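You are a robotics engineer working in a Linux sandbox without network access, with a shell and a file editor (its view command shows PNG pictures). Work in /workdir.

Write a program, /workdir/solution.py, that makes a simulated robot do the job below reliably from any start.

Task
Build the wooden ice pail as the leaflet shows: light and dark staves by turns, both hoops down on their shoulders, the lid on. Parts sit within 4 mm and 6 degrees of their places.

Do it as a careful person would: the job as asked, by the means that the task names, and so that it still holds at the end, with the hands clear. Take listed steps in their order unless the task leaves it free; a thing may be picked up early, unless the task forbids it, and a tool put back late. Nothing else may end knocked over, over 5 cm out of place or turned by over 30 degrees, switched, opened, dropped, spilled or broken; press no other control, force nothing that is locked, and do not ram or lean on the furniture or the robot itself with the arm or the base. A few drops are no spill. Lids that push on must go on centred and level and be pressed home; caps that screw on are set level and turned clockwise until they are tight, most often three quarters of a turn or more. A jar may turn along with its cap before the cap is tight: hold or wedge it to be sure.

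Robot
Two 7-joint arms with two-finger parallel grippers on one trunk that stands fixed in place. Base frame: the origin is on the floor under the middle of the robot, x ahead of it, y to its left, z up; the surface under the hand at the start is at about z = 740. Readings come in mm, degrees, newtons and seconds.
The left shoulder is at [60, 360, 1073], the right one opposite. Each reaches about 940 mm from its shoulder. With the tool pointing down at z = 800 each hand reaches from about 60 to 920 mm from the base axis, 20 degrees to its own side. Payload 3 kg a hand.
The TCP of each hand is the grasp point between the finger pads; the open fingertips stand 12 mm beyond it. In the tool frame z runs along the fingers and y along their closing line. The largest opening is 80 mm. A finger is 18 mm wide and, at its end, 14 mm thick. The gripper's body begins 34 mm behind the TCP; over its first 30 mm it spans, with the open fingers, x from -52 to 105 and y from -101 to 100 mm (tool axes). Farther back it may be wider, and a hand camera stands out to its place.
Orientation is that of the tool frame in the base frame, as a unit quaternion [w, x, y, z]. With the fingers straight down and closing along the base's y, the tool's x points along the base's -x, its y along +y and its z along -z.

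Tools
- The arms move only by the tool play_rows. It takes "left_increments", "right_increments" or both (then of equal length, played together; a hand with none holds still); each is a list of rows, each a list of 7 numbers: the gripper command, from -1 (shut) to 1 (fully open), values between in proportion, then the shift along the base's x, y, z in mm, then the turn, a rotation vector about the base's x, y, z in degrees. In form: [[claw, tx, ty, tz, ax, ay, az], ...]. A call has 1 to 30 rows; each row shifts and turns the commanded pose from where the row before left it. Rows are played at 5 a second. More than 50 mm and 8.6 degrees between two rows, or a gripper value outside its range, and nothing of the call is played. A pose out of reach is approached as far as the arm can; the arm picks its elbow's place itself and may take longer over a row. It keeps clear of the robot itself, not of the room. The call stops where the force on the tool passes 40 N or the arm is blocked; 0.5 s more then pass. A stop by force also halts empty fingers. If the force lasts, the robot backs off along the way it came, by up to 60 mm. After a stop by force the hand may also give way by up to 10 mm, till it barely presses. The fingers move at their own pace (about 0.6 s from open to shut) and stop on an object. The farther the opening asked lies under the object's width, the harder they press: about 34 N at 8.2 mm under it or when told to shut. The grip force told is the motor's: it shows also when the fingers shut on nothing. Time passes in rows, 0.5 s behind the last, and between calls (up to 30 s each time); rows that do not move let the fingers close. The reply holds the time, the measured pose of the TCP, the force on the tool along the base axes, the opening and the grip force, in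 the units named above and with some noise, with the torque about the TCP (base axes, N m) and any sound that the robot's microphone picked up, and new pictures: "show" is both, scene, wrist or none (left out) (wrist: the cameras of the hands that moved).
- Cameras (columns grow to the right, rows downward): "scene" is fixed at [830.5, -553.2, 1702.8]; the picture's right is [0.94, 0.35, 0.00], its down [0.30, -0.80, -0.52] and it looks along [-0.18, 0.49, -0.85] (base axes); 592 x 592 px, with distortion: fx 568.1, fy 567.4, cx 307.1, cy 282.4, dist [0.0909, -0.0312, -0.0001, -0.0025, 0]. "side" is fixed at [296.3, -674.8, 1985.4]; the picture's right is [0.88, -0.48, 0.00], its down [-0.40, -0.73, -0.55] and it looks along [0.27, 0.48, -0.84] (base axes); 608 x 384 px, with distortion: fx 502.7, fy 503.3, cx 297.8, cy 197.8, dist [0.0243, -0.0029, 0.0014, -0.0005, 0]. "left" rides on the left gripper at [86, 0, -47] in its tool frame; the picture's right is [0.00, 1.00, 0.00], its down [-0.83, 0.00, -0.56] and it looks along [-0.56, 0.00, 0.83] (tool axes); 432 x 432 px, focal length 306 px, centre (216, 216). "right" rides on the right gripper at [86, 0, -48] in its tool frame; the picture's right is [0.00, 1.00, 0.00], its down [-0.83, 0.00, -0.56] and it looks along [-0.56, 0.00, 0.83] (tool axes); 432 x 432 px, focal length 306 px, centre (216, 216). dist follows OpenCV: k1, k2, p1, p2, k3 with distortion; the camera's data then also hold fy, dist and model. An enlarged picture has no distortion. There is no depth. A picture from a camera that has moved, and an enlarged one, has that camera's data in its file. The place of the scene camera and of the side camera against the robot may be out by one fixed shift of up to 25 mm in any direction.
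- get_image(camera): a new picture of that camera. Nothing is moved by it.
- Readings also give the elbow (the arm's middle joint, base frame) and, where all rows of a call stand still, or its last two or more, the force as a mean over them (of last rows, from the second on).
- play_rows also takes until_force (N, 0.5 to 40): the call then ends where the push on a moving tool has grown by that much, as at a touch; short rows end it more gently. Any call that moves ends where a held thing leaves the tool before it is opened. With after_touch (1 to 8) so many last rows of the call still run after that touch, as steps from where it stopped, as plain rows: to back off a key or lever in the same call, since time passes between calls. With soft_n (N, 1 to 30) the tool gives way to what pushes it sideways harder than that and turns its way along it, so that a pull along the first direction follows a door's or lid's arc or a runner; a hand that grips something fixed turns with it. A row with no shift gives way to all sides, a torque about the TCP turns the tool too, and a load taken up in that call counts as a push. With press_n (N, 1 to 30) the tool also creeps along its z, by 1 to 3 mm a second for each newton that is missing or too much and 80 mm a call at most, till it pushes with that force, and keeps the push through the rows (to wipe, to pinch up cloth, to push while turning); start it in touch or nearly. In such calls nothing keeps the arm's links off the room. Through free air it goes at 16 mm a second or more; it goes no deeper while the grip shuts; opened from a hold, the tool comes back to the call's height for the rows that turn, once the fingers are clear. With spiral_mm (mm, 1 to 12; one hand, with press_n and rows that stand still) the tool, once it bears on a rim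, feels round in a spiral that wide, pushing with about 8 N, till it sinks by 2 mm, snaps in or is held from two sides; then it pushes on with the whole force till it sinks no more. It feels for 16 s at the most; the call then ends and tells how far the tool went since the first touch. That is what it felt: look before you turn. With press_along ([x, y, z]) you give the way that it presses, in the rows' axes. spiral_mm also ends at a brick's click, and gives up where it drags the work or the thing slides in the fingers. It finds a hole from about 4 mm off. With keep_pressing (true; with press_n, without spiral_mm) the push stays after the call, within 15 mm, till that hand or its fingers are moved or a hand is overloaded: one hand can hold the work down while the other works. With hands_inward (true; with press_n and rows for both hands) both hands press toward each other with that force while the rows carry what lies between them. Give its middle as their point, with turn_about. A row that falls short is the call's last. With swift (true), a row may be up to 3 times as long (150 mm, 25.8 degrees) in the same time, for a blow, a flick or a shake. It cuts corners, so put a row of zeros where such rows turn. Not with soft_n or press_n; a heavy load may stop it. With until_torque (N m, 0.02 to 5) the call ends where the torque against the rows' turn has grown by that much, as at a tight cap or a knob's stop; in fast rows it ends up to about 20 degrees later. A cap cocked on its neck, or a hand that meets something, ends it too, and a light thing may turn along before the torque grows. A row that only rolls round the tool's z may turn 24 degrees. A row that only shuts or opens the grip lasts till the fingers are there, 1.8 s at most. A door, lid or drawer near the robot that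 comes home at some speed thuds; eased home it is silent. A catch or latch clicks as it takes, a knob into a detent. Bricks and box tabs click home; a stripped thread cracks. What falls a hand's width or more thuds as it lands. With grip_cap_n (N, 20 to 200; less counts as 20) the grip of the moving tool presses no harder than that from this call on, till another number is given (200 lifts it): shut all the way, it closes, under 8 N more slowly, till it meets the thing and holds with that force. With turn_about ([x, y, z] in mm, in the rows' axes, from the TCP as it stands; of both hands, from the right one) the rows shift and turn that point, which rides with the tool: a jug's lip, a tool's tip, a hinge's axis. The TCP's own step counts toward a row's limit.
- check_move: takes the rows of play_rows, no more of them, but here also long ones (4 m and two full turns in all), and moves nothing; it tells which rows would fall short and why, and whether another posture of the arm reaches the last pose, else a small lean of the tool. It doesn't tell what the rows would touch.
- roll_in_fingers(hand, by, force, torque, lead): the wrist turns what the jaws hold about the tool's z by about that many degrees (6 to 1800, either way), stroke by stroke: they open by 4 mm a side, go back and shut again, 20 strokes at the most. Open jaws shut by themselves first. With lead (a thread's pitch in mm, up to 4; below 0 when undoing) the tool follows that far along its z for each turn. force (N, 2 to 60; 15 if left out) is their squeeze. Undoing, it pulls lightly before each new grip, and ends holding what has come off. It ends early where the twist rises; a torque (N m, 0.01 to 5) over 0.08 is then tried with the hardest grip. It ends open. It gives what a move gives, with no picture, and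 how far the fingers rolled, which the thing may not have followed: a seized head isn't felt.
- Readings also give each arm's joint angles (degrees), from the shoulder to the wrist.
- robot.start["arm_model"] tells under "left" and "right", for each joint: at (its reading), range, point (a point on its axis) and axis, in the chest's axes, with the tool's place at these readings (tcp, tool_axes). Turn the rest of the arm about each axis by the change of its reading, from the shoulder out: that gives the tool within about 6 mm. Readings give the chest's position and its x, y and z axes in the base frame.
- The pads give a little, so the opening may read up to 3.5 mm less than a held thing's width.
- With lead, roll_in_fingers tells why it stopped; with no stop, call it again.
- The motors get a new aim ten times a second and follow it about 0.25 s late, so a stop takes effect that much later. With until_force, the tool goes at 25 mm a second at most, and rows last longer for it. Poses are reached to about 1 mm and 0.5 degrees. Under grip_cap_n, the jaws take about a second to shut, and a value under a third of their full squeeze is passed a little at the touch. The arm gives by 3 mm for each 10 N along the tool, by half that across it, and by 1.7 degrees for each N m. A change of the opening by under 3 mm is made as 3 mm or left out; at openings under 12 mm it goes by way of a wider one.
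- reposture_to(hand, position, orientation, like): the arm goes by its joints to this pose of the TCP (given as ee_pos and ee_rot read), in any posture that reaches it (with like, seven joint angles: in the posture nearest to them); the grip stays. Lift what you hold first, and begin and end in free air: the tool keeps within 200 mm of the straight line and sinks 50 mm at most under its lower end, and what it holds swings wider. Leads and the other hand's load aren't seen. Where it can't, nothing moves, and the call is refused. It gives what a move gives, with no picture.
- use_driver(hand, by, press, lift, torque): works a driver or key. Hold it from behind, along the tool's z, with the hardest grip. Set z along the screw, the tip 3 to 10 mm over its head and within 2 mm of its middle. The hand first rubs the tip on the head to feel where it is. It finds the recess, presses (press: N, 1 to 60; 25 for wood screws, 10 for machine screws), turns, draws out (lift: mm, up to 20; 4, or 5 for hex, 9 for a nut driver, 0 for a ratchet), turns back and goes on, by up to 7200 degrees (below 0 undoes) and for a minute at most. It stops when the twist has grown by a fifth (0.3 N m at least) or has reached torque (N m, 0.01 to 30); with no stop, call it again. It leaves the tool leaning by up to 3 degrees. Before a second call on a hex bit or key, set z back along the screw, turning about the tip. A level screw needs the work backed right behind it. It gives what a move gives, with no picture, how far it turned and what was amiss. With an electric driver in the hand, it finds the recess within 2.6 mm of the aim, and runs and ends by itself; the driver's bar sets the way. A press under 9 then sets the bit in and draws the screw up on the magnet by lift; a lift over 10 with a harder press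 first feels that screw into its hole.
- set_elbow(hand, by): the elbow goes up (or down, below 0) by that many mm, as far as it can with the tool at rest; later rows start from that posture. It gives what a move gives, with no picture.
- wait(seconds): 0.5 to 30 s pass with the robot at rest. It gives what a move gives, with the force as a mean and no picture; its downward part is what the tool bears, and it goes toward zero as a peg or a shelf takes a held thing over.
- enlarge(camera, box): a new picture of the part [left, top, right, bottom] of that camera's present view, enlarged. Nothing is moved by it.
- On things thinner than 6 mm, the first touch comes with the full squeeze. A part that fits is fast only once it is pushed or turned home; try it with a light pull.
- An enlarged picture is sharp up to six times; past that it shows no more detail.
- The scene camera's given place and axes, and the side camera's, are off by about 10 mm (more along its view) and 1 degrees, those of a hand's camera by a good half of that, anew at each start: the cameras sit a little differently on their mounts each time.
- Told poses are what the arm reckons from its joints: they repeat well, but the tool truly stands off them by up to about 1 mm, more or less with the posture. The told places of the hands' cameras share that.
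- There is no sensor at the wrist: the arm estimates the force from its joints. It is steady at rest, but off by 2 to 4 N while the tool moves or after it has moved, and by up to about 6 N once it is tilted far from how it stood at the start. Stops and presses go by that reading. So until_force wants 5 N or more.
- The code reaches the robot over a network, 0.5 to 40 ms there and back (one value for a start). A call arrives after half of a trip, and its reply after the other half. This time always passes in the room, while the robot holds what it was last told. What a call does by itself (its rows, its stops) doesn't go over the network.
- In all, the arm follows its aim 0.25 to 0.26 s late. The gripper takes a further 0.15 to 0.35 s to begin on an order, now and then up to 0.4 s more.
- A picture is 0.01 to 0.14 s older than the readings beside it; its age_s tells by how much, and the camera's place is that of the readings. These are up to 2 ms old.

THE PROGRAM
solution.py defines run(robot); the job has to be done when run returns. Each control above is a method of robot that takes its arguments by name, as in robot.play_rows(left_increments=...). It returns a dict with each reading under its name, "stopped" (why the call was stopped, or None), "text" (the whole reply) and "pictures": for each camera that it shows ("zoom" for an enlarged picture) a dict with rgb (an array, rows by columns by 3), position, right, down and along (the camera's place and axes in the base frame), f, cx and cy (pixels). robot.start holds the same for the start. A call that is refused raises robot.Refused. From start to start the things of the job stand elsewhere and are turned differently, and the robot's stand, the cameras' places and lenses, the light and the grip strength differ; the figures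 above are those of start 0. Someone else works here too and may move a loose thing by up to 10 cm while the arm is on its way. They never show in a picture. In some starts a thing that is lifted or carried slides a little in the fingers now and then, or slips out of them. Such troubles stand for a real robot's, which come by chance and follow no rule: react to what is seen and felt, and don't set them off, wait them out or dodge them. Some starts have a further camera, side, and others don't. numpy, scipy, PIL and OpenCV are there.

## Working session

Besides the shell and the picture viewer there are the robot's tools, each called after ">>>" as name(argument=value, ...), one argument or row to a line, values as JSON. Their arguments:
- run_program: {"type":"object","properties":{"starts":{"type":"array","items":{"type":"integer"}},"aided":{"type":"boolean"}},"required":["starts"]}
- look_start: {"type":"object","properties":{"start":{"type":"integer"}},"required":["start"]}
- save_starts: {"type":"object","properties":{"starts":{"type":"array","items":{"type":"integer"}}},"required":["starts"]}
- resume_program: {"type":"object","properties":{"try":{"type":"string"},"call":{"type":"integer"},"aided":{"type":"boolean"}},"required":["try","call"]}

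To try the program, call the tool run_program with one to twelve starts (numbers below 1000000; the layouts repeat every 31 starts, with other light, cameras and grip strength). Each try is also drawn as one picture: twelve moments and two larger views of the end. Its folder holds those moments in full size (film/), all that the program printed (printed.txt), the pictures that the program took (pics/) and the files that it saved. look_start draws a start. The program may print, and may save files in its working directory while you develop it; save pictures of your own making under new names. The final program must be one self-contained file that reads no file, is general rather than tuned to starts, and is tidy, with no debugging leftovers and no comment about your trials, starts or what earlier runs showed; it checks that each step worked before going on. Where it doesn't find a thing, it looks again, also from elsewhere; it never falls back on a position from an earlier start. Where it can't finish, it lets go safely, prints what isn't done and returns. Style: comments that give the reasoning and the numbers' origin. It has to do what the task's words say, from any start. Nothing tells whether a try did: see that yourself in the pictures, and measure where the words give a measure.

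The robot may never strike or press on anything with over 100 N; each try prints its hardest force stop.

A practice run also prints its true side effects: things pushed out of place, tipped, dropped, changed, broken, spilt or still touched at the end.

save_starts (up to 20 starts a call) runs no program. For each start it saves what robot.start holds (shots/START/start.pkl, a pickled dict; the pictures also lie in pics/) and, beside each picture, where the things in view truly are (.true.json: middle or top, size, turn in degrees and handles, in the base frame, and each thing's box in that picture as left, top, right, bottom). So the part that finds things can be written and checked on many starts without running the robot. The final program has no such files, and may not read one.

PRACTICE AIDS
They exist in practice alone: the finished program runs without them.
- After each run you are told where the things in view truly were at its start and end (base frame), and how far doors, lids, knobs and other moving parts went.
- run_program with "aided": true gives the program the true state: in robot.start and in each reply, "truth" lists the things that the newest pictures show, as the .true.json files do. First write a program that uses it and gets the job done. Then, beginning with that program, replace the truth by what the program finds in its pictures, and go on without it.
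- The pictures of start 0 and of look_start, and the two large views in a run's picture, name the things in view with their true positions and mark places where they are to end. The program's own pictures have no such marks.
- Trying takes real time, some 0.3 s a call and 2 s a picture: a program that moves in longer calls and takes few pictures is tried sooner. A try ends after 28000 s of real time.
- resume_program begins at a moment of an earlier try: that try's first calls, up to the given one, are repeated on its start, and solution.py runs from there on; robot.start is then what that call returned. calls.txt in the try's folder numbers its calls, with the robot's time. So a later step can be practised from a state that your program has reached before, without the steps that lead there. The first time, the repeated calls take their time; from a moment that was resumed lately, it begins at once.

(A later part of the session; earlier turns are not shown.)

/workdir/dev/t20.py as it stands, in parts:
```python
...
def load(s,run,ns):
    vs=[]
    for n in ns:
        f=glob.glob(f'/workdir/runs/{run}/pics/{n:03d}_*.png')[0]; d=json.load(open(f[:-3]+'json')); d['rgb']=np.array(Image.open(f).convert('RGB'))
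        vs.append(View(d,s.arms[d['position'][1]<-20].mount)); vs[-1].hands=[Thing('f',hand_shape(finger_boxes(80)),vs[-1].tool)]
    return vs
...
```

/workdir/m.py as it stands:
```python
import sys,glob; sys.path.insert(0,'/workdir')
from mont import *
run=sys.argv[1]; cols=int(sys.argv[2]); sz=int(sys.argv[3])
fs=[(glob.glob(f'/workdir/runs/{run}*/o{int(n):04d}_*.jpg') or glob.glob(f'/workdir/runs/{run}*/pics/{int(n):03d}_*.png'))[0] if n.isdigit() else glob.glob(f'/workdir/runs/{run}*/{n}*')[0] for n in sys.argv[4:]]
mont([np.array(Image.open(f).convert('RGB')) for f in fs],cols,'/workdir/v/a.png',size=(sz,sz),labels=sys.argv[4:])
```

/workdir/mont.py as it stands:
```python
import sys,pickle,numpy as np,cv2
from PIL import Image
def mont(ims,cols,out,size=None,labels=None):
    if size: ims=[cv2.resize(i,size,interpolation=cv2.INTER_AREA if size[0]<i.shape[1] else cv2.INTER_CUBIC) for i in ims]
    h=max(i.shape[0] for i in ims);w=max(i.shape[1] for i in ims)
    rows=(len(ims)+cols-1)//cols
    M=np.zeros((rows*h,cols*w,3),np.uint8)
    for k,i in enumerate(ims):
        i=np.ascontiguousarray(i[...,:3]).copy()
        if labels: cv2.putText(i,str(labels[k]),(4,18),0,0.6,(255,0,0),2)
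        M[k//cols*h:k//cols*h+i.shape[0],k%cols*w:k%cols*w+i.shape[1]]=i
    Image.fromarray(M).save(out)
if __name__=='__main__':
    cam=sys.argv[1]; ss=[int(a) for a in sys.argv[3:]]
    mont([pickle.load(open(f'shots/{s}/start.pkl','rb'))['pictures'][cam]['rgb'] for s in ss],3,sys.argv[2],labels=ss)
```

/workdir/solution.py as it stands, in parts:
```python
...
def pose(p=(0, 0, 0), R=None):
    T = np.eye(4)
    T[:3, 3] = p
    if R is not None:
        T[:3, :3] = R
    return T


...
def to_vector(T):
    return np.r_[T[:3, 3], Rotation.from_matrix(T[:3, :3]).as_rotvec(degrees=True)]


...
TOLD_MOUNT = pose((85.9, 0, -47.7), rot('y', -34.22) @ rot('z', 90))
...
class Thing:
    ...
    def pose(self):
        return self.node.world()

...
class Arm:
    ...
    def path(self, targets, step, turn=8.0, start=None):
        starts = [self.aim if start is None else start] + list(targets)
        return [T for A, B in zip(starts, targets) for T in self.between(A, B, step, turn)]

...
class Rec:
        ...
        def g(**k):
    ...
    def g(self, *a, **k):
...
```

```bash
cd /workdir; python m.py 032_start72 3 440 543 547 570 | head; grep "calib" runs/0[23]*/log.txt | sed 's/array//g' | cut -c6-170 | sort -u -k1,1 | tail -50; sed -n 1,20p runs/032_start72/log.txt | cut -c1-200
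```

```text
020_start12/log.txt:[  41 t  63.7]  calib True [([ 1.57, -1.49, -5.36,  0.16, -0.11, -0.33]), ([-2.29, -0.89, -0.3 ,  0.33, -0.5 , -0.44])] [798.6  -20.72 749.1   -0
020_start14/log.txt:[  41 t  64.6]  calib True [([-5.88,  1.7 ,  0.23,  0.34,  0.01, -0.46]), ([ 0.09, -0.88,  2.72, -0.07, -0.04,  0.01])] [817.78  77.19 749.11   0
020_start22/log.txt:[  41 t  64.9]  calib True [([-2.93,  2.59,  2.05, -0.5 ,  0.02, -0.18]), ([ 2.34, -1.73, -6.49, -0.  ,  0.47,  0.14])] [819.68 -20.53 749.06  -0
020_start25/log.txt:[  41 t  63.3]  calib True [([ 1.16,  1.52,  1.09,  0.08,  0.04, -0.31]), ([-0.65,  1.8 , -5.83,  0.32,  0.03, -0.19])] [769.71  72.05 748.97   0
020_start28/log.txt:[  41 t  63.5]  calib True [([ 2.26,  1.86, -7.79,  0.5 ,  0.73,  0.64]), ([ 4.97, -0.07, -2.81, -0.13, -0.31, -0.39])] [819.46 -28.74 749.09  -0
020_start4/log.txt:[  41 t  63.9]  calib True [([ 1.87,  6.57, -6.63, -0.09,  0.16,  0.03]), ([ 2.96, -0.22,  7.34,  0.27, -0.06,  0.3 ])] [764.28 -85.96 749.09   0.
020_start9/log.txt:[  41 t  63.8]  calib True [([ 0.15,  0.97, 10.84,  0.37,  0.43,  0.19]), ([ 4.27, -1.52,  7.11,  0.3 ,  0.17, -0.44])] [766.95  18.14 749.2   -0.
021_start11/log.txt:[  41 t  63.2]  calib True [([ 2.91,  2.27, -0.07,  0.15, -0.03,  0.11]), ([ 2.87,  0.96, -9.37, -0.12, -0.3 , -0.12])] [769.32 -77.83 748.95   0
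021_start14/log.txt:[  41 t  64.3]  calib True [([-5.93,  1.77,  0.22,  0.35, -0.  , -0.45]), ([ 0.2 , -0.93,  2.7 , -0.08, -0.06,  0.03])] [817.82  77.16 749.07   0
021_start21/log.txt:[  41 t  62.8]  calib True [([ 2.56, -1.17,  7.7 ,  0.3 ,  0.12,  0.08]), ([-2.04, -0.28, -1.43,  0.08,  0.58, -0.33])] [757.4   10.61 749.18  -0
021_start25/log.txt:[  41 t  64.4]  calib True [([ 1.21,  1.53,  1.06,  0.08,  0.04, -0.3 ]), ([-0.57,  1.68, -5.84,  0.32,  0.01, -0.18])] [769.64  71.98 749.     0
021_start30/log.txt:[  41 t  63.5]  calib True [([-0.49, -3.2 ,  0.48,  0.28, -0.17,  0.36]), ([-1.27, -6.18, -0.81,  0.57,  0.09, -0.07])] [812.56  26.19 749.16  -0
021_start9/log.txt:[  41 t  63.4]  calib True [([ 0.19,  1.04, 10.86,  0.39,  0.42,  0.19]), ([ 4.42, -1.44,  7.04,  0.28,  0.17, -0.42])] [766.88  18.14 749.27  -0.
022_start33/log.txt:[  41 t  63.5]  calib True [([-3.  ,  6.4 , 14.89,  0.27,  0.11, -0.04]), ([ 4.31,  8.38,  1.72,  0.09, -0.16, -0.87])] [761.19 -18.79 749.03   0
022_start35/log.txt:[  41 t  62.8]  calib True [([ 1.86,  4.58,  2.53,  0.35,  0.29, -0.44]), ([  0.66,  -0.16, -11.71,   0.05,  -1.01,   0.2 ])] [764.87 -86.83 748.
022_start36/log.txt:[  41 t  63.8]  calib True [([-4.19, -3.78, 10.18,  0.23, -0.18, -0.3 ]), ([-2.1 ,  0.95, -4.97,  0.  ,  0.08,  0.03])] [767.27 -71.78 749.17   0
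022_start37/log.txt:[  41 t  64.3]  calib True [([-2.3 , -2.88,  3.91,  0.23, -0.1 ,  0.43]), ([-2.05,  1.36,  3.12,  0.16,  0.35, -0.26])] [808.21 -77.68 749.16  -0
022_start44/log.txt:[  41 t  64.3]  calib True [([-2.84, -0.66,  9.17, -0.11, -0.22,  0.22]), ([ 1.96,  0.29,  0.9 , -0.04,  0.39,  0.02])] [765.49 -29.34 749.07  -0
022_start46/log.txt:[  41 t  63.7]  calib True [([-3.3 ,  4.01, 14.64,  0.04, -0.44, -0.37]), ([-4.73,  4.71, -4.41,  0.13, -0.12,  0.49])] [778.08 -81.33 749.13  -0
022_start47/log.txt:[  41 t  63.3]  calib True [([-0.15, -1.41,  1.64, -0.5 , -0.23, -0.21]), ([-2.34,  8.36, -6.46,  0.35, -0.25, -0.29])] [782.29 -25.26 748.91   0
022_start51/log.txt:[  41 t  64.2]  calib True [([ 1.78,  3.5 ,  3.44,  0.62, -0.33,  0.64]), ([ 2.52, -1.41, -5.12, -0.06,  0.56, -0.73])] [796.05  -4.38 749.05   0
022_start57/log.txt:[  41 t  63.0]  calib True [([-2.77, -1.29, -1.26, -0.27, -0.26,  0.28]), ([-0.64,  1.34,  5.46,  0.62,  0.16, -0.32])] [769.87 -28.19 749.11  -0
022_start58/log.txt:[  41 t  63.3]  calib True [([ 1.17, -2.31, -0.33,  0.12, -0.19, -0.05]), ([ 1.59, -0.41, -8.2 , -0.55,  0.34,  0.21])] [786.8   72.38 749.04   0
022_start59/log.txt:[  41 t  63.8]  calib True [([ 4.43, -7.82, -6.46,  0.05,  0.58, -0.28]), ([-1.15,  2.15,  5.33,  0.09,  0.46,  0.06])] [820.12 -27.91 749.18   0
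022_start60/log.txt:[  41 t  63.7]  calib True [([-1.15,  3.71, -0.88,  0.69, -0.52, -0.24]), ([4.68, 2.49, 1.5 , 0.14, 0.12, 0.27])] [772.4  -27.97 749.    -0.05  -
025_start31/log.txt:[  41 t  63.7]  calib True [([ 7.82,  6.83,  3.24, -0.11,  0.56,  0.47]), ([ 4.19,  0.39, -0.67, -0.29,  0.65, -0.06])] [769.64 -27.8  749.08   0
025_start32/log.txt:[  41 t  63.7]  calib True [([-6.  , -2.29,  5.69,  0.57, -0.15,  0.06]), ([ 4.09, -0.3 ,  5.18,  0.52,  0.04, -0.12])] [769.79  71.56 749.19  -0
025_start34/log.txt:[  41 t  64.8]  calib True [([-1.01, -0.2 , -9.17, -0.22,  0.45,  0.44]), ([-1.76, -1.15, -9.51,  0.44, -0.03, -0.16])] [765.74   2.61 748.91   0
025_start38/log.txt:[  41 t  63.9]  calib True [([  1.2 ,   3.63, -10.11,   0.4 ,  -0.22,   0.02]), ([-3.3 , -0.36,  6.57, -0.08, -0.1 ,  0.07])] [761.59 -73.26 749.
025_start39/log.txt:[  41 t  64.3]  calib True [([ 0.1 ,  0.05, -6.97,  0.62, -0.04,  0.05]), ([-1.88,  3.38, -0.93, -0.09, -0.22,  0.45])] [770.1  -28.22 748.94   0
025_start48/log.txt:[  41 t  65.0]  calib True [([-2.84,  2.3 ,  0.54,  0.35, -0.56,  0.57]), ([ -6.45,   2.34, -11.22,   0.23,  -0.28,  -0.2 ])] [771.72 -80.11 748.
025_start50/log.txt:[  41 t  63.7]  calib True [([  0.49,   0.89, -14.63,   0.91,  -0.25,  -0.16]), ([ 0.91, -1.37, -4.52, -0.92, -0.18, -0.45])] [760.23 -47.55 749.
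025_start54/log.txt:[  41 t  62.8]  calib True [([ 4.42,  2.99, 12.87,  0.12,  0.03, -0.02]), ([ 2.87, -8.49,  3.56,  0.13, -0.4 ,  0.19])] [769.16  24.9  748.71   0
025_start55/log.txt:[  41 t  64.3]  calib True [([ 5.95,  2.31,  9.01, -0.16, -0.08,  0.11]), ([-5.4 ,  3.83, 11.54, -0.06,  0.42, -0.08])] [770.74  23.69 749.2   -0
025_start61/log.txt:[  41 t  64.2]  calib True [([-0.8 ,  0.54,  5.77, -0.09,  0.15, -0.42]), ([ 5.92,  7.91,  7.1 ,  0.08,  0.41, -0.1 ])] [812.18  26.3  749.17   0
027_start62/log.txt:[  41 t  64.6]  calib True [([ 6.88,  1.38, 14.67,  0.34,  0.17, -0.15]), ([-0.01,  0.54, -1.27,  0.1 , -0.11,  0.21])] [769.49 -28.48 749.13  -0
030_start50/log.txt:[  41 t  63.1]  calib True [([  0.41,   0.97, -14.75,   0.89,  -0.28,  -0.13]), ([ 1.02, -1.32, -4.48, -0.91, -0.21, -0.42])] [760.24 -47.52 749.
030_start62/log.txt:[  41 t  64.1]  calib True [([ 6.87,  1.4 , 14.57,  0.35,  0.18, -0.15]), ([-0.06,  0.59, -1.32,  0.09, -0.11,  0.21])] [769.48 -28.64 749.12  -0
030_start64/log.txt:[  41 t  62.8]  calib True [([ -2.17,   1.55, -11.01,   0.01,   0.25,  -0.09]), ([ 5.74, -2.19, -8.64, -0.15, -0.16, -0.04])] [760.72 -18.61 748.
030_start65/log.txt:[  41 t  62.7]  calib True [([3.56, 4.89, 6.76, 0.42, 0.15, 0.15]), ([-2.56,  0.12, -0.96,  0.22, -0.01,  0.17])] [765.02   1.17 749.06  -0.05   
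030_start66/log.txt:[  41 t  63.1]  calib True [([ 0.64,  1.56, -9.1 ,  0.24,  0.21,  0.16]), ([-2.16, -1.52, -2.24,  0.11,  0.4 ,  0.06])] [765.11 -85.94 748.98   0
030_start67/log.txt:[  41 t  63.8]  calib True [([ 2.19, -2.54, -5.19, -0.33, -0.04, -0.33]), ([-3.12,  0.2 ,  0.88,  0.43, -0.16, -0.01])] [767.68 -70.66 749.02  -0
032_start50/log.txt:[  41 t  63.3]  calib True [([  0.42,   0.96, -14.71,   0.91,  -0.24,  -0.19]), ([ 0.86, -1.34, -4.46, -0.92, -0.17, -0.46])] [760.28 -47.53 749.
032_start62/log.txt:[  41 t  64.4]  calib True [([ 6.95,  1.34, 14.59,  0.34,  0.15, -0.15]), ([ 0.03,  0.59, -1.3 ,  0.1 , -0.12,  0.21])] [769.57 -28.56 749.21  -0
032_start65/log.txt:[  41 t  62.8]  calib True [([3.41, 4.79, 6.74, 0.43, 0.15, 0.14]), ([-2.64,  0.07, -1.08,  0.23,  0.01,  0.16])] [764.89   1.08 749.09  -0.04   
032_start68/log.txt:[  41 t  63.9]  calib True [([ 5.57,  2.1 , -6.66, -0.77,  0.14,  0.26]), ([-5.28,  4.41, -7.88, -0.02,  0.62,  0.46])] [808.46 -78.12 749.06  -0
032_start69/log.txt:[  41 t  63.6]  calib True [([-1.73, -5.1 ,  0.05, -0.02, -0.91,  0.27]), ([-3.09,  4.44, -3.68, -0.16,  0.36, -0.06])] [762.77 -73.16 749.07  -0
032_start70/log.txt:[  41 t  64.7]  calib True [([-1.14, -2.62, -3.79, -0.06, -0.38,  0.56]), ([  2.86,   0.01, -16.57,   0.24,   0.3 ,   0.07])] [770.24 -28.2  748.
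032_start71/log.txt:[  41 t  63.7]  calib True [([-3.75,  3.77,  6.55,  0.46, -0.29, -0.44]), ([-4.23, -0.22, -7.05,  0.25, -0.69, -0.7 ])] [767.24  18.97 749.12   0
032_start72/log.txt:[  41 t  64.1]  calib True [([ 1.57, -0.22, -5.2 ,  0.36, -0.35,  0.46]), ([-5.69,  1.45, -6.82,  0.54,  0.12, -0.09])] [777.13  -8.32 749.03  -0
[  14 t  19.3]  foot [784.    -7.75 749.     0.     0.     7.5 ] [0.65, 0.28, 0.22, 0.22]
[  41 t  64.1]  calib True [array([ 1.57, -0.22, -5.2 ,  0.36, -0.35,  0.46]), array([-5.69,  1.45, -6.82,  0.54,  0.12, -0.09])] [777.13  -8.32 749.03  -0.02  -0.01   5.58] [0.79, 0.75, 0.76, 0.8, 0.
[  41 t  64.1]  board [739.02 -28.33 747.6    0.05   0.25   0.04] [0.64, 0.51, 0.56]
[  41 t  64.1]  staves True [0.72, 0.67, 0.7, 0.65, 0.76, 0.67, 0.69, 0.68]
[  41 t  64.1]  find liner True [743.09 175.2  748.83   0.67   2.29   6.51] [0.56, 0.35, 0.32, 0.28]
[  41 t  64.1]  find lid True [ 841.03 -185.84  749.49   -0.17   -2.19    1.34] [0.59, 0.31, 0.29, 0.27]
[  41 t  64.1]  find drain plate False [ 713.62 -209.53  751.07   -0.07   -0.09  -23.23] [0.44, 0.27, 0.25, 0.21]
[  56 t  93.2]  foot [776.    -7.75 749.     0.     0.     7.5 ] [0.67, 0.28, 0.23, 0.21]
[  56 t  93.2]  board [739.15 -27.73 747.88   0.02   0.31   0.11] [0.64, 0.72, 0.61]
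[  56 t  93.2]  staves True [0.7, 0.66, 0.65, 0.66, 0.79, 0.76, 0.73, 0.8]
[  56 t  93.2]  find liner True [744.96 175.58 749.12   0.75   1.36  -6.69] [0.64, 0.28, 0.28, 0.28]
[  56 t  93.2]  find lid True [ 841.76 -185.79  747.33   -1.03   -0.4     3.39] [0.62, 0.32, 0.27, 0.25]
[  56 t  93.2]  find drain plate False [ 714.17 -209.08  750.56   -0.45    0.13  -32.28] [0.46, 0.3, 0.27, 0.25]
[  70 t 123.3]  foot [776.    -7.75 749.     0.     0.     7.5 ] [0.66, 0.28, 0.26, 0.24]
[  70 t 123.3]  board [738.9  -28.37 747.5    0.09   0.22   0.03] [0.7, 0.47, 0.48]
[  70 t 123.3]  staves True [0.71, 0.67, 0.63, 0.63, 0.78, 0.7, 0.69, 0.73]
[  70 t 123.3]  find liner True [747.43 174.05 748.44  -0.04   0.41 -12.47] [0.68, 0.38, 0.34, 0.33]
[  70 t 123.3]  find lid True [ 841.03 -185.25  747.89    0.14   -1.12   -9.69] [0.68, 0.33, 0.28, 0.27]
[  70 t 123.3]  find drain plate True [ 713.85 -209.06  749.65    0.69    0.26    9.63] [0.51, 0.28, 0.25, 0.22]
[  70 t 123.3]  find brass hoop True [ 754.2  -400.62  744.66    0.      0.03  124.61] [0.58, 0.56, 0.55, 0.53, 0.53, 0.53]
```

View /workdir/v/a.png

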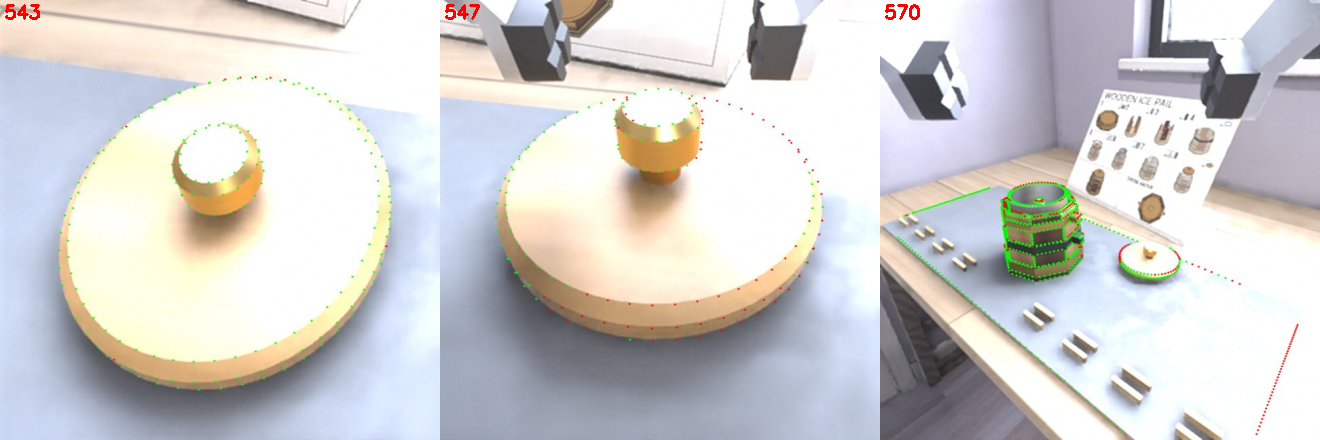

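```bash
cd /workdir; cat > /tmp/m1.py <<'E'
import sys,glob; sys.path.insert(0,'/workdir')
from solution import *
for f in sorted(glob.glob('shots/*/start.pkl'),key=lambda f:int(f.split('/')[1])):
    s=pickle.load(open(f,'rb')); out=[]
    for h in ('left','right'):
        w,x,y,z=s[h+'_ee_rot']; T=pose(s[h+'_ee_pos'],Rotation.from_quat([x,y,z,w]).as_matrix())
        p=s['pictures'][h]; C=pose(p['position'],Rotation.from_matrix(np.array([p[k] for k in ('right','down','along')]).T).as_matrix())
        M=inv(T)@C; out+= [M[:3,3], to_vector(inv(TOLD_MOUNT)@M)[3:], round(p['f'],1), p['cx'], p['cy'], p['rgb'].shape[:2]]
    print(f.split('/')[1],*out)
E
python /tmp/m1.py; rm -f log.txt
```

```text
0 [ 85.7   -0.17 -47.3 ] [ 0.04  0.03 -0.06] 305.8 216.0 216.0 (432, 432) [ 85.2   -0.27 -47.9 ] [0.05 0.02 0.02] 305.8 216.0 216.0 (432, 432)
1 [ 85.4   0.2 -47.7] [ 0.04  0.01 -0.  ] 305.8 216.0 216.0 (432, 432) [ 86.3    0.23 -47.9 ] [-0.02  0.01 -0.02] 305.8 216.0 216.0 (432, 432)
2 [ 86.1   -0.27 -47.5 ] [ 0.1   0.05 -0.08] 305.8 216.0 216.0 (432, 432) [ 85.8   -0.27 -47.6 ] [ 0.05  0.05 -0.07] 305.8 216.0 216.0 (432, 432)
3 [ 85.1   0.3 -47.7] [-0.   -0.01  0.04] 305.8 216.0 216.0 (432, 432) [ 86.11   0.33 -47.77] [-0.02  0.05 -0.02] 305.8 216.0 216.0 (432, 432)
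4 [ 86.2   -0.   -47.73] [ 0.   -0.01  0.11] 305.8 216.0 216.0 (432, 432) [ 86.09  -0.33 -47.73] [-0.05  0.02  0.02] 305.8 216.0 216.0 (432, 432)
5 [ 85.5    0.25 -47.53] [-0.15  0.05 -0.11] 305.8 216.0 216.0 (432, 432) [ 86.2    0.33 -47.83] [-0.15  0.06  0.01] 305.8 216.0 216.0 (432, 432)
6 [ 85.8    0.42 -47.9 ] [ 0.08 -0.   -0.05] 305.8 216.0 216.0 (432, 432) [ 86.2   0.2 -47.5] [ 0.07 -0.    0.03] 305.8 216.0 216.0 (432, 432)
7 [ 86.1   -0.17 -47.7 ] [-0.05 -0.04 -0.07] 305.8 216.0 216.0 (432, 432) [ 85.5   -0.1  -47.53] [-0.09 -0.08  0.02] 305.8 216.0 216.0 (432, 432)
8 [ 85.4  -0.4 -47.7] [-0.01 -0.02  0.05] 305.8 216.0 216.0 (432, 432) [ 85.5    0.23 -47.9 ] [-0.02  0.05 -0.04] 305.8 216.0 216.0 (432, 432)
9 [ 85.8   -0.44 -47.6 ] [ 0.1   0.03 -0.11] 305.8 216.0 216.0 (432, 432) [ 85.8    0.1  -47.43] [ 0.03 -0.02 -0.07] 305.8 216.0 216.0 (432, 432)
10 [ 85.8   0.4 -47.7] [-0.02 -0.03 -0.03] 305.8 216.0 216.0 (432, 432) [ 86.2  -0.3 -47.4] [-0.07  0.   -0.05] 305.8 216.0 216.0 (432, 432)
11 [ 85.5    0.52 -47.83] [ 0.07 -0.08  0.06] 305.8 216.0 216.0 (432, 432) [ 86.4    0.43 -47.7 ] [0.07 0.01 0.05] 305.8 216.0 216.0 (432, 432)
12 [ 86.19   0.31 -47.26] [-0.04  0.06  0.09] 305.8 216.0 216.0 (432, 432) [ 86.2  -0.5 -47.6] [ 0.01 -0.01  0.03] 305.8 216.0 216.0 (432, 432)
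13 [ 86.3    0.23 -47.7 ] [-0.07  0.01  0.02] 305.8 216.0 216.0 (432, 432) [ 85.8  -0.3 -47.9] [-0.12 -0.05  0.08] 305.8 216.0 216.0 (432, 432)
14 [ 86.1    0.4  -47.77] [0.06 0.06 0.1 ] 305.8 216.0 216.0 (432, 432) [ 86.3   -0.1  -48.03] [0.01 0.05 0.09] 305.8 216.0 216.0 (432, 432)
15 [ 86.1   0.4 -47.7] [-0.02 -0.04  0.03] 305.8 216.0 216.0 (432, 432) [ 86.2  -0.1 -47.8] [-0.02 -0.06  0.04] 305.8 216.0 216.0 (432, 432)
16 [ 85.8  -0.6 -47.8] [ 0.03  0.02 -0.04] 305.8 216.0 216.0 (432, 432) [ 85.41   0.33 -47.67] [ 0.03  0.04 -0.05] 305.8 216.0 216.0 (432, 432)
17 [ 86.1    0.13 -47.8 ] [ 0.02 -0.07 -0.08] 305.8 216.0 216.0 (432, 432) [ 86.3  -0.2 -47.3] [-0.02 -0.12 -0.02] 305.8 216.0 216.0 (432, 432)
18 [ 85.8    0.63 -48.  ] [-0.05 -0.1   0.04] 305.8 216.0 216.0 (432, 432) [ 85.8   -0.07 -47.7 ] [-0.03 -0.05  0.01] 305.8 216.0 216.0 (432, 432)
19 [ 85.4   -0.27 -47.77] [ 0.09 -0.02  0.06] 305.8 216.0 216.0 (432, 432) [ 85.4    0.22 -47.9 ] [ 0.06 -0.08  0.06] 305.8 216.0 216.0 (432, 432)
20 [ 85.8    0.84 -47.4 ] [-0.06 -0.09  0.04] 305.8 216.0 216.0 (432, 432) [ 86.    -0.17 -47.53] [-0.01  0.03  0.04] 305.8 216.0 216.0 (432, 432)
21 [ 85.7   -0.07 -47.8 ] [ 0.02 -0.06  0.08] 305.8 216.0 216.0 (432, 432) [ 86.01   0.36 -47.57] [-0.01 -0.04  0.11] 305.8 216.0 216.0 (432, 432)
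22 [ 85.6    0.23 -47.6 ] [-0.02  0.05 -0.13] 305.8 216.0 216.0 (432, 432) [ 85.9   0.7 -47.5] [-0.01 -0.02 -0.02] 305.8 216.0 216.0 (432, 432)
23 [ 85.5  -0.7 -47.5] [0.09 0.04 0.01] 305.8 216.0 216.0 (432, 432) [ 85.6   0.5 -47.6] [ 0.03 -0.01  0.05] 305.8 216.0 216.0 (432, 432)
24 [ 85.9   0.3 -47.6] [-0.   -0.02  0.05] 305.8 216.0 216.0 (432, 432) [ 86.1  -0.2 -47.7] [-0.01  0.02  0.04] 305.8 216.0 216.0 (432, 432)
25 [ 86.2   -0.13 -47.8 ] [0.05 0.03 0.01] 305.8 216.0 216.0 (432, 432) [ 85.7  -0.4 -47.6] [ 0.02  0.07 -0.04] 305.8 216.0 216.0 (432, 432)
26 [ 86.01   0.55 -47.97] [-0.01  0.05 -0.01] 305.8 216.0 216.0 (432, 432) [ 86.6   -0.45 -47.5 ] [-0.03  0.   -0.04] 305.8 216.0 216.0 (432, 432)
27 [ 85.9  -0.2 -47.8] [-0.02 -0.03  0.04] 305.8 216.0 216.0 (432, 432) [ 85.6  -0.6 -47.6] [0.01 0.01 0.  ] 305.8 216.0 216.0 (432, 432)
28 [ 85.3    0.   -47.53] [-0.05 -0.08 -0.02] 305.8 216.0 216.0 (432, 432) [ 85.89   0.47 -47.46] [ 0.   -0.13 -0.02] 305.8 216.0 216.0 (432, 432)
29 [ 85.3   -0.12 -47.53] [-0.09 -0.06  0.07] 305.8 216.0 216.0 (432, 432) [ 85.7   0.3 -47.7] [-0.05 -0.01 -0.03] 305.8 216.0 216.0 (432, 432)
30 [ 85.2   0.1 -47.9] [ 0.03 -0.08  0.01] 305.8 216.0 216.0 (432, 432) [ 85.8   0.6 -47.6] [ 0.06 -0.08  0.02] 305.8 216.0 216.0 (432, 432)
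70 [ 85.7    0.13 -47.7 ] [-0.09 -0.04 -0.01] 305.8 216.0 216.0 (432, 432) [ 84.1   0.6 -45.3] [-0.08 -0.08  0.06] 305.8 216.0 216.0 (432, 432)
72 [ 86.    -0.1  -47.43] [-0.06  0.01 -0.07] 305.8 216.0 216.0 (432, 432) [ 85.6   -0.2  -47.53] [-0.11  0.03 -0.05] 305.8 216.0 216.0 (432, 432)
```

>>> save_starts(
  starts=[1000,1001,1002,1003,1004,1005,1006,1007,1008,1009,1010,1011,1012,1013,1014,1015,1016,1017,1018,1019],
)

```text
shots/1000: start.pkl, pics/000_scene.true.json, pics/000_right.true.json, pics/000_left.true.json, pics/000_side.true.json
shots/1001: start.pkl, pics/000_scene.true.json, pics/000_right.true.json, pics/000_left.true.json, pics/000_side.true.json
shots/1002: start.pkl, pics/000_scene.true.json, pics/000_right.true.json, pics/000_left.true.json, pics/000_side.true.json
shots/1003: start.pkl, pics/000_scene.true.json, pics/000_right.true.json, pics/000_left.true.json, pics/000_side.true.json
shots/1004: start.pkl, pics/000_scene.true.json, pics/000_right.true.json, pics/000_left.true.json, pics/000_side.true.json
shots/1005: start.pkl, pics/000_scene.true.json, pics/000_right.true.json, pics/000_left.true.json, pics/000_side.true.json
shots/1006: start.pkl, pics/000_scene.true.json, pics/000_right.true.json, pics/000_left.true.json, pics/000_side.true.json
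shots/1007: start.pkl, pics/000_scene.true.json, pics/000_right.true.json, pics/000_left.true.json, pics/000_side.true.json
shots/1008: start.pkl, pics/000_scene.true.json, pics/000_right.true.json, pics/000_left.true.json, pics/000_side.true.json
shots/1009: start.pkl, pics/000_scene.true.json, pics/000_right.true.json, pics/000_left.true.json, pics/000_side.true.json
shots/1010: start.pkl, pics/000_scene.true.json, pics/000_right.true.json, pics/000_left.true.json, pics/000_side.true.json
shots/1011: start.pkl, pics/000_scene.true.json, pics/000_right.true.json, pics/000_left.true.json, pics/000_side.true.json
shots/1012: start.pkl, pics/000_scene.true.json, pics/000_right.true.json, pics/000_left.true.json, pics/000_side.true.json
shots/1013: start.pkl, pics/000_scene.true.json, pics/000_right.true.json, pics/000_left.true.json, pics/000_side.true.json
shots/1014: start.pkl, pics/000_scene.true.json, pics/000_right.true.json, pics/000_left.true.json, pics/000_side.true.json
shots/1015: start.pkl, pics/000_scene.true.json, pics/000_right.true.json, pics/000_left.true.json, pics/000_side.true.json
shots/1016: start.pkl, pics/000_scene.true.json, pics/000_right.true.json, pics/000_left.true.json, pics/000_side.true.json
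shots/1017: start.pkl, pics/000_scene.true.json, pics/000_right.true.json, pics/000_left.true.json, pics/000_side.true.json
shots/1018: start.pkl, pics/000_scene.true.json, pics/000_right.true.json, pics/000_left.true.json, pics/000_side.true.json
shots/1019: start.pkl, pics/000_scene.true.json, pics/000_right.true.json, pics/000_left.true.json, pics/000_side.true.json
```

>>> save_starts(
  starts=[1020,1021,1022,1023,1024,1025,1026,1027,1028,1029,1030,1031,1032,1033,1034,1035,1036,1037,1038,1039],
)

```text
shots/1020: start.pkl, pics/000_scene.true.json, pics/000_right.true.json, pics/000_left.true.json, pics/000_side.true.json
shots/1021: start.pkl, pics/000_scene.true.json, pics/000_right.true.json, pics/000_left.true.json, pics/000_side.true.json
shots/1022: start.pkl, pics/000_scene.true.json, pics/000_right.true.json, pics/000_left.true.json, pics/000_side.true.json
shots/1023: start.pkl, pics/000_scene.true.json, pics/000_right.true.json, pics/000_left.true.json, pics/000_side.true.json
shots/1024: start.pkl, pics/000_scene.true.json, pics/000_right.true.json, pics/000_left.true.json, pics/000_side.true.json
shots/1025: start.pkl, pics/000_scene.true.json, pics/000_right.true.json, pics/000_left.true.json, pics/000_side.true.json
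shots/1026: start.pkl, pics/000_scene.true.json, pics/000_right.true.json, pics/000_left.true.json, pics/000_side.true.json
shots/1027: start.pkl, pics/000_scene.true.json, pics/000_right.true.json, pics/000_left.true.json, pics/000_side.true.json
shots/1028: start.pkl, pics/000_scene.true.json, pics/000_right.true.json, pics/000_left.true.json, pics/000_side.true.json
shots/1029: start.pkl, pics/000_scene.true.json, pics/000_right.true.json, pics/000_left.true.json, pics/000_side.true.json
shots/1030: start.pkl, pics/000_scene.true.json, pics/000_right.true.json, pics/000_left.true.json, pics/000_side.true.json
shots/1031: start.pkl, pics/000_scene.true.json, pics/000_right.true.json, pics/000_left.true.json, pics/000_side.true.json
shots/1032: start.pkl, pics/000_scene.true.json, pics/000_right.true.json, pics/000_left.true.json, pics/000_side.true.json
shots/1033: start.pkl, pics/000_scene.true.json, pics/000_right.true.json, pics/000_left.true.json, pics/000_side.true.json
shots/1034: start.pkl, pics/000_scene.true.json, pics/000_right.true.json, pics/000_left.true.json, pics/000_side.true.json
shots/1035: start.pkl, pics/000_scene.true.json, pics/000_right.true.json, pics/000_left.true.json, pics/000_side.true.json
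shots/1036: start.pkl, pics/000_scene.true.json, pics/000_right.true.json, pics/000_left.true.json, pics/000_side.true.json
shots/1037: start.pkl, pics/000_scene.true.json, pics/000_right.true.json, pics/000_left.true.json, pics/000_side.true.json
shots/1038: start.pkl, pics/000_scene.true.json, pics/000_right.true.json, pics/000_left.true.json, pics/000_side.true.json
shots/1039: start.pkl, pics/000_scene.true.json, pics/000_right.true.json, pics/000_left.true.json, pics/000_side.true.json
```

>>> save_starts(
  starts=[1040,1041,1042,1043,1044,1045,1046,1047,1048,1049,1050,1051,1052,1053,1054,1055,1056,1057,1058,1059],
)

```text
shots/1040: start.pkl, pics/000_scene.true.json, pics/000_right.true.json, pics/000_left.true.json, pics/000_side.true.json
shots/1041: start.pkl, pics/000_scene.true.json, pics/000_right.true.json, pics/000_left.true.json, pics/000_side.true.json
shots/1042: start.pkl, pics/000_scene.true.json, pics/000_right.true.json, pics/000_left.true.json, pics/000_side.true.json
shots/1043: start.pkl, pics/000_scene.true.json, pics/000_right.true.json, pics/000_left.true.json, pics/000_side.true.json
shots/1044: start.pkl, pics/000_scene.true.json, pics/000_right.true.json, pics/000_left.true.json, pics/000_side.true.json
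shots/1045: start.pkl, pics/000_scene.true.json, pics/000_right.true.json, pics/000_left.true.json, pics/000_side.true.json
shots/1046: start.pkl, pics/000_scene.true.json, pics/000_right.true.json, pics/000_left.true.json, pics/000_side.true.json
shots/1047: start.pkl, pics/000_scene.true.json, pics/000_right.true.json, pics/000_left.true.json, pics/000_side.true.json
shots/1048: start.pkl, pics/000_scene.true.json, pics/000_right.true.json, pics/000_left.true.json, pics/000_side.true.json
shots/1049: start.pkl, pics/000_scene.true.json, pics/000_right.true.json, pics/000_left.true.json, pics/000_side.true.json
shots/1050: start.pkl, pics/000_scene.true.json, pics/000_right.true.json, pics/000_left.true.json, pics/000_side.true.json
shots/1051: start.pkl, pics/000_scene.true.json, pics/000_right.true.json, pics/000_left.true.json, pics/000_side.true.json
shots/1052: start.pkl, pics/000_scene.true.json, pics/000_right.true.json, pics/000_left.true.json, pics/000_side.true.json
shots/1053: start.pkl, pics/000_scene.true.json, pics/000_right.true.json, pics/000_left.true.json, pics/000_side.true.json
shots/1054: start.pkl, pics/000_scene.true.json, pics/000_right.true.json, pics/000_left.true.json, pics/000_side.true.json
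shots/1055: start.pkl, pics/000_scene.true.json, pics/000_right.true.json, pics/000_left.true.json, pics/000_side.true.json
shots/1056: start.pkl, pics/000_scene.true.json, pics/000_right.true.json, pics/000_left.true.json, pics/000_side.true.json
shots/1057: start.pkl, pics/000_scene.true.json, pics/000_right.true.json, pics/000_left.true.json, pics/000_side.true.json
shots/1058: start.pkl, pics/000_scene.true.json, pics/000_right.true.json, pics/000_left.true.json, pics/000_side.true.json
shots/1059: start.pkl, pics/000_scene.true.json, pics/000_right.true.json, pics/000_left.true.json, pics/000_side.true.json
```

>>> save_starts(
  starts=[1060,1061,1062,1063,1064,1065,1066,1067,1068,1069,1070,1071,1072,1073,1074,1075,1076,1077,1078,1079],
)

```text
shots/1060: start.pkl, pics/000_scene.true.json, pics/000_right.true.json, pics/000_left.true.json, pics/000_side.true.json
shots/1061: start.pkl, pics/000_scene.true.json, pics/000_right.true.json, pics/000_left.true.json, pics/000_side.true.json
shots/1062: start.pkl, pics/000_scene.true.json, pics/000_right.true.json, pics/000_left.true.json, pics/000_side.true.json
shots/1063: start.pkl, pics/000_scene.true.json, pics/000_right.true.json, pics/000_left.true.json, pics/000_side.true.json
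shots/1064: start.pkl, pics/000_scene.true.json, pics/000_right.true.json, pics/000_left.true.json, pics/000_side.true.json
shots/1065: start.pkl, pics/000_scene.true.json, pics/000_right.true.json, pics/000_left.true.json, pics/000_side.true.json
shots/1066: start.pkl, pics/000_scene.true.json, pics/000_right.true.json, pics/000_left.true.json, pics/000_side.true.json
shots/1067: start.pkl, pics/000_scene.true.json, pics/000_right.true.json, pics/000_left.true.json, pics/000_side.true.json
shots/1068: start.pkl, pics/000_scene.true.json, pics/000_right.true.json, pics/000_left.true.json, pics/000_side.true.json
shots/1069: start.pkl, pics/000_scene.true.json, pics/000_right.true.json, pics/000_left.true.json, pics/000_side.true.json
shots/1070: start.pkl, pics/000_scene.true.json, pics/000_right.true.json, pics/000_left.true.json, pics/000_side.true.json
shots/1071: start.pkl, pics/000_scene.true.json, pics/000_right.true.json, pics/000_left.true.json, pics/000_side.true.json
shots/1072: start.pkl, pics/000_scene.true.json, pics/000_right.true.json, pics/000_left.true.json, pics/000_side.true.json
shots/1073: start.pkl, pics/000_scene.true.json, pics/000_right.true.json, pics/000_left.true.json, pics/000_side.true.json
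shots/1074: start.pkl, pics/000_scene.true.json, pics/000_right.true.json, pics/000_left.true.json, pics/000_side.true.json
shots/1075: start.pkl, pics/000_scene.true.json, pics/000_right.true.json, pics/000_left.true.json, pics/000_side.true.json
shots/1076: start.pkl, pics/000_scene.true.json, pics/000_right.true.json, pics/000_left.true.json, pics/000_side.true.json
shots/1077: start.pkl, pics/000_scene.true.json, pics/000_right.true.json, pics/000_left.true.json, pics/000_side.true.json
shots/1078: start.pkl, pics/000_scene.true.json, pics/000_right.true.json, pics/000_left.true.json, pics/000_side.true.json
shots/1079: start.pkl, pics/000_scene.true.json, pics/000_right.true.json, pics/000_left.true.json, pics/000_side.true.json
```

```bash
cd /workdir; cat > dev/stats.py <<'E'
import sys,glob; sys.path.insert(0,'/workdir')
from solution import *
from mont import mont
rows=[]
for f in sorted(glob.glob('shots/*/start.pkl'),key=lambda f:int(f.split('/')[1])):
    s=pickle.load(open(f,'rb')); n=int(f.split('/')[1])
    for h in ('left','right'):
        w,x,y,z=s[h+'_ee_rot']; T=pose(s[h+'_ee_pos'],Rotation.from_quat([x,y,z,w]).as_matrix())
        p=s['pictures'][h]; C=pose(p['position'],Rotation.from_matrix(np.array([p[k] for k in ('right','down','along')]).T).as_matrix())
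        d=to_vector(inv(TOLD_MOUNT)@inv(T)@C); rgb=p['rgb']; g=np.sqrt(rgb.astype(np.float32)+10)
        noise=np.median(abs(g-cv2.GaussianBlur(g,(0,0),1.5)))
        gm=g.mean(2); a=np.hypot(*np.gradient(cv2.GaussianBlur(gm,(0,0),0.6))); b=np.hypot(*np.gradient(cv2.GaussianBlur(gm,(0,0),2.5)))
        sharp=np.percentile(a,99.5)/np.percentile(b,99.5)
        rows.append((n,h,d,(rgb.min(2)>248).mean(),np.median(rgb),noise,sharp,rgb,p['f'],sorted(p.keys())))
print(set(tuple(r[9]) for r in rows), set(round(r[8],1) for r in rows), set(r[7].shape for r in rows))
print('mount', [(r[0],r[1],r[2][:3].round(1).tolist()) for r in rows if norm(r[2][:3])>1.1])
ims=[];labs=[]
for name,key in (('burnt',lambda r:-r[3]),('dark',lambda r:r[4]),('noisy',lambda r:-r[5]),('blur',lambda r:r[6])):
    top=sorted(rows,key=key)[:10]; print(name,[(r[0],r[1][0],round(float(abs(key(r))),2)) for r in top], 'median', np.median([abs(key(r)) for r in rows]).round(2))
    ims+=[r[7] for r in top[:5]]; labs+=[f'{name} {r[0]}{r[1][0]}' for r in top[:5]]
mont(ims,5,'v/a.png',size=(300,300),labels=labs)
print([(r[0],r[1][0],round(r[3],2),r[4],round(float(r[5]),3),round(float(r[6]),2)) for r in rows if r[0] in (70,72)])
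E
python dev/stats.py; rm -f log.txt
```

```text
{('age_s', 'along', 'cx', 'cy', 'down', 'f', 'position', 'rgb', 'right')} {305.8} {(432, 432, 3)}
mount [(70, 'right', [0.6, 0.1, 3.0]), (1047, 'left', [0.1, -3.1, 0.2]), (1060, 'right', [0.5, 0.1, 3.4]), (1073, 'right', [-0.4, -1.9, -0.3])]
burnt [(72, 'r', 0.32), (1051, 'r', 0.15), (1030, 'r', 0.1), (1037, 'r', 0.09), (1043, 'r', 0.09), (15, 'l', 0.09), (25, 'r', 0.05), (1007, 'l', 0.05), (15, 'r', 0.05), (1035, 'r', 0.04)] median 0.01
dark [(1037, 'l', 86.0), (27, 'l', 93.0), (6, 'l', 100.0), (1031, 'l', 100.0), (1020, 'l', 101.0), (1032, 'l', 103.0), (3, 'l', 104.0), (1016, 'l', 104.0), (0, 'l', 106.0), (1062, 'r', 106.0)] median 132.5
noisy [(6, 'l', 0.1), (15, 'r', 0.1), (1012, 'r', 0.1), (1005, 'r', 0.1), (1022, 'l', 0.09), (9, 'l', 0.09), (23, 'r', 0.09), (1021, 'l', 0.09), (1020, 'l', 0.09), (1002, 'l', 0.09)] median 0.06
blur [(1069, 'l', 2.11), (12, 'r', 2.15), (1029, 'r', 2.16), (1022, 'r', 2.17), (1004, 'l', 2.17), (1029, 'l', 2.2), (17, 'l', 2.21), (1061, 'l', 2.21), (1011, 'l', 2.23), (1054, 'r', 2.24)] median 2.71
[(70, 'l', np.float64(0.01), np.float64(144.0), 0.046, 2.54), (70, 'r', np.float64(0.0), np.float64(145.0), 0.043, 2.39), (72, 'l', np.float64(0.0), np.float64(112.0), 0.075, 2.26), (72, 'r', np.float64(0.32), np.float64(221.0), 0.028, 2.47)]
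```

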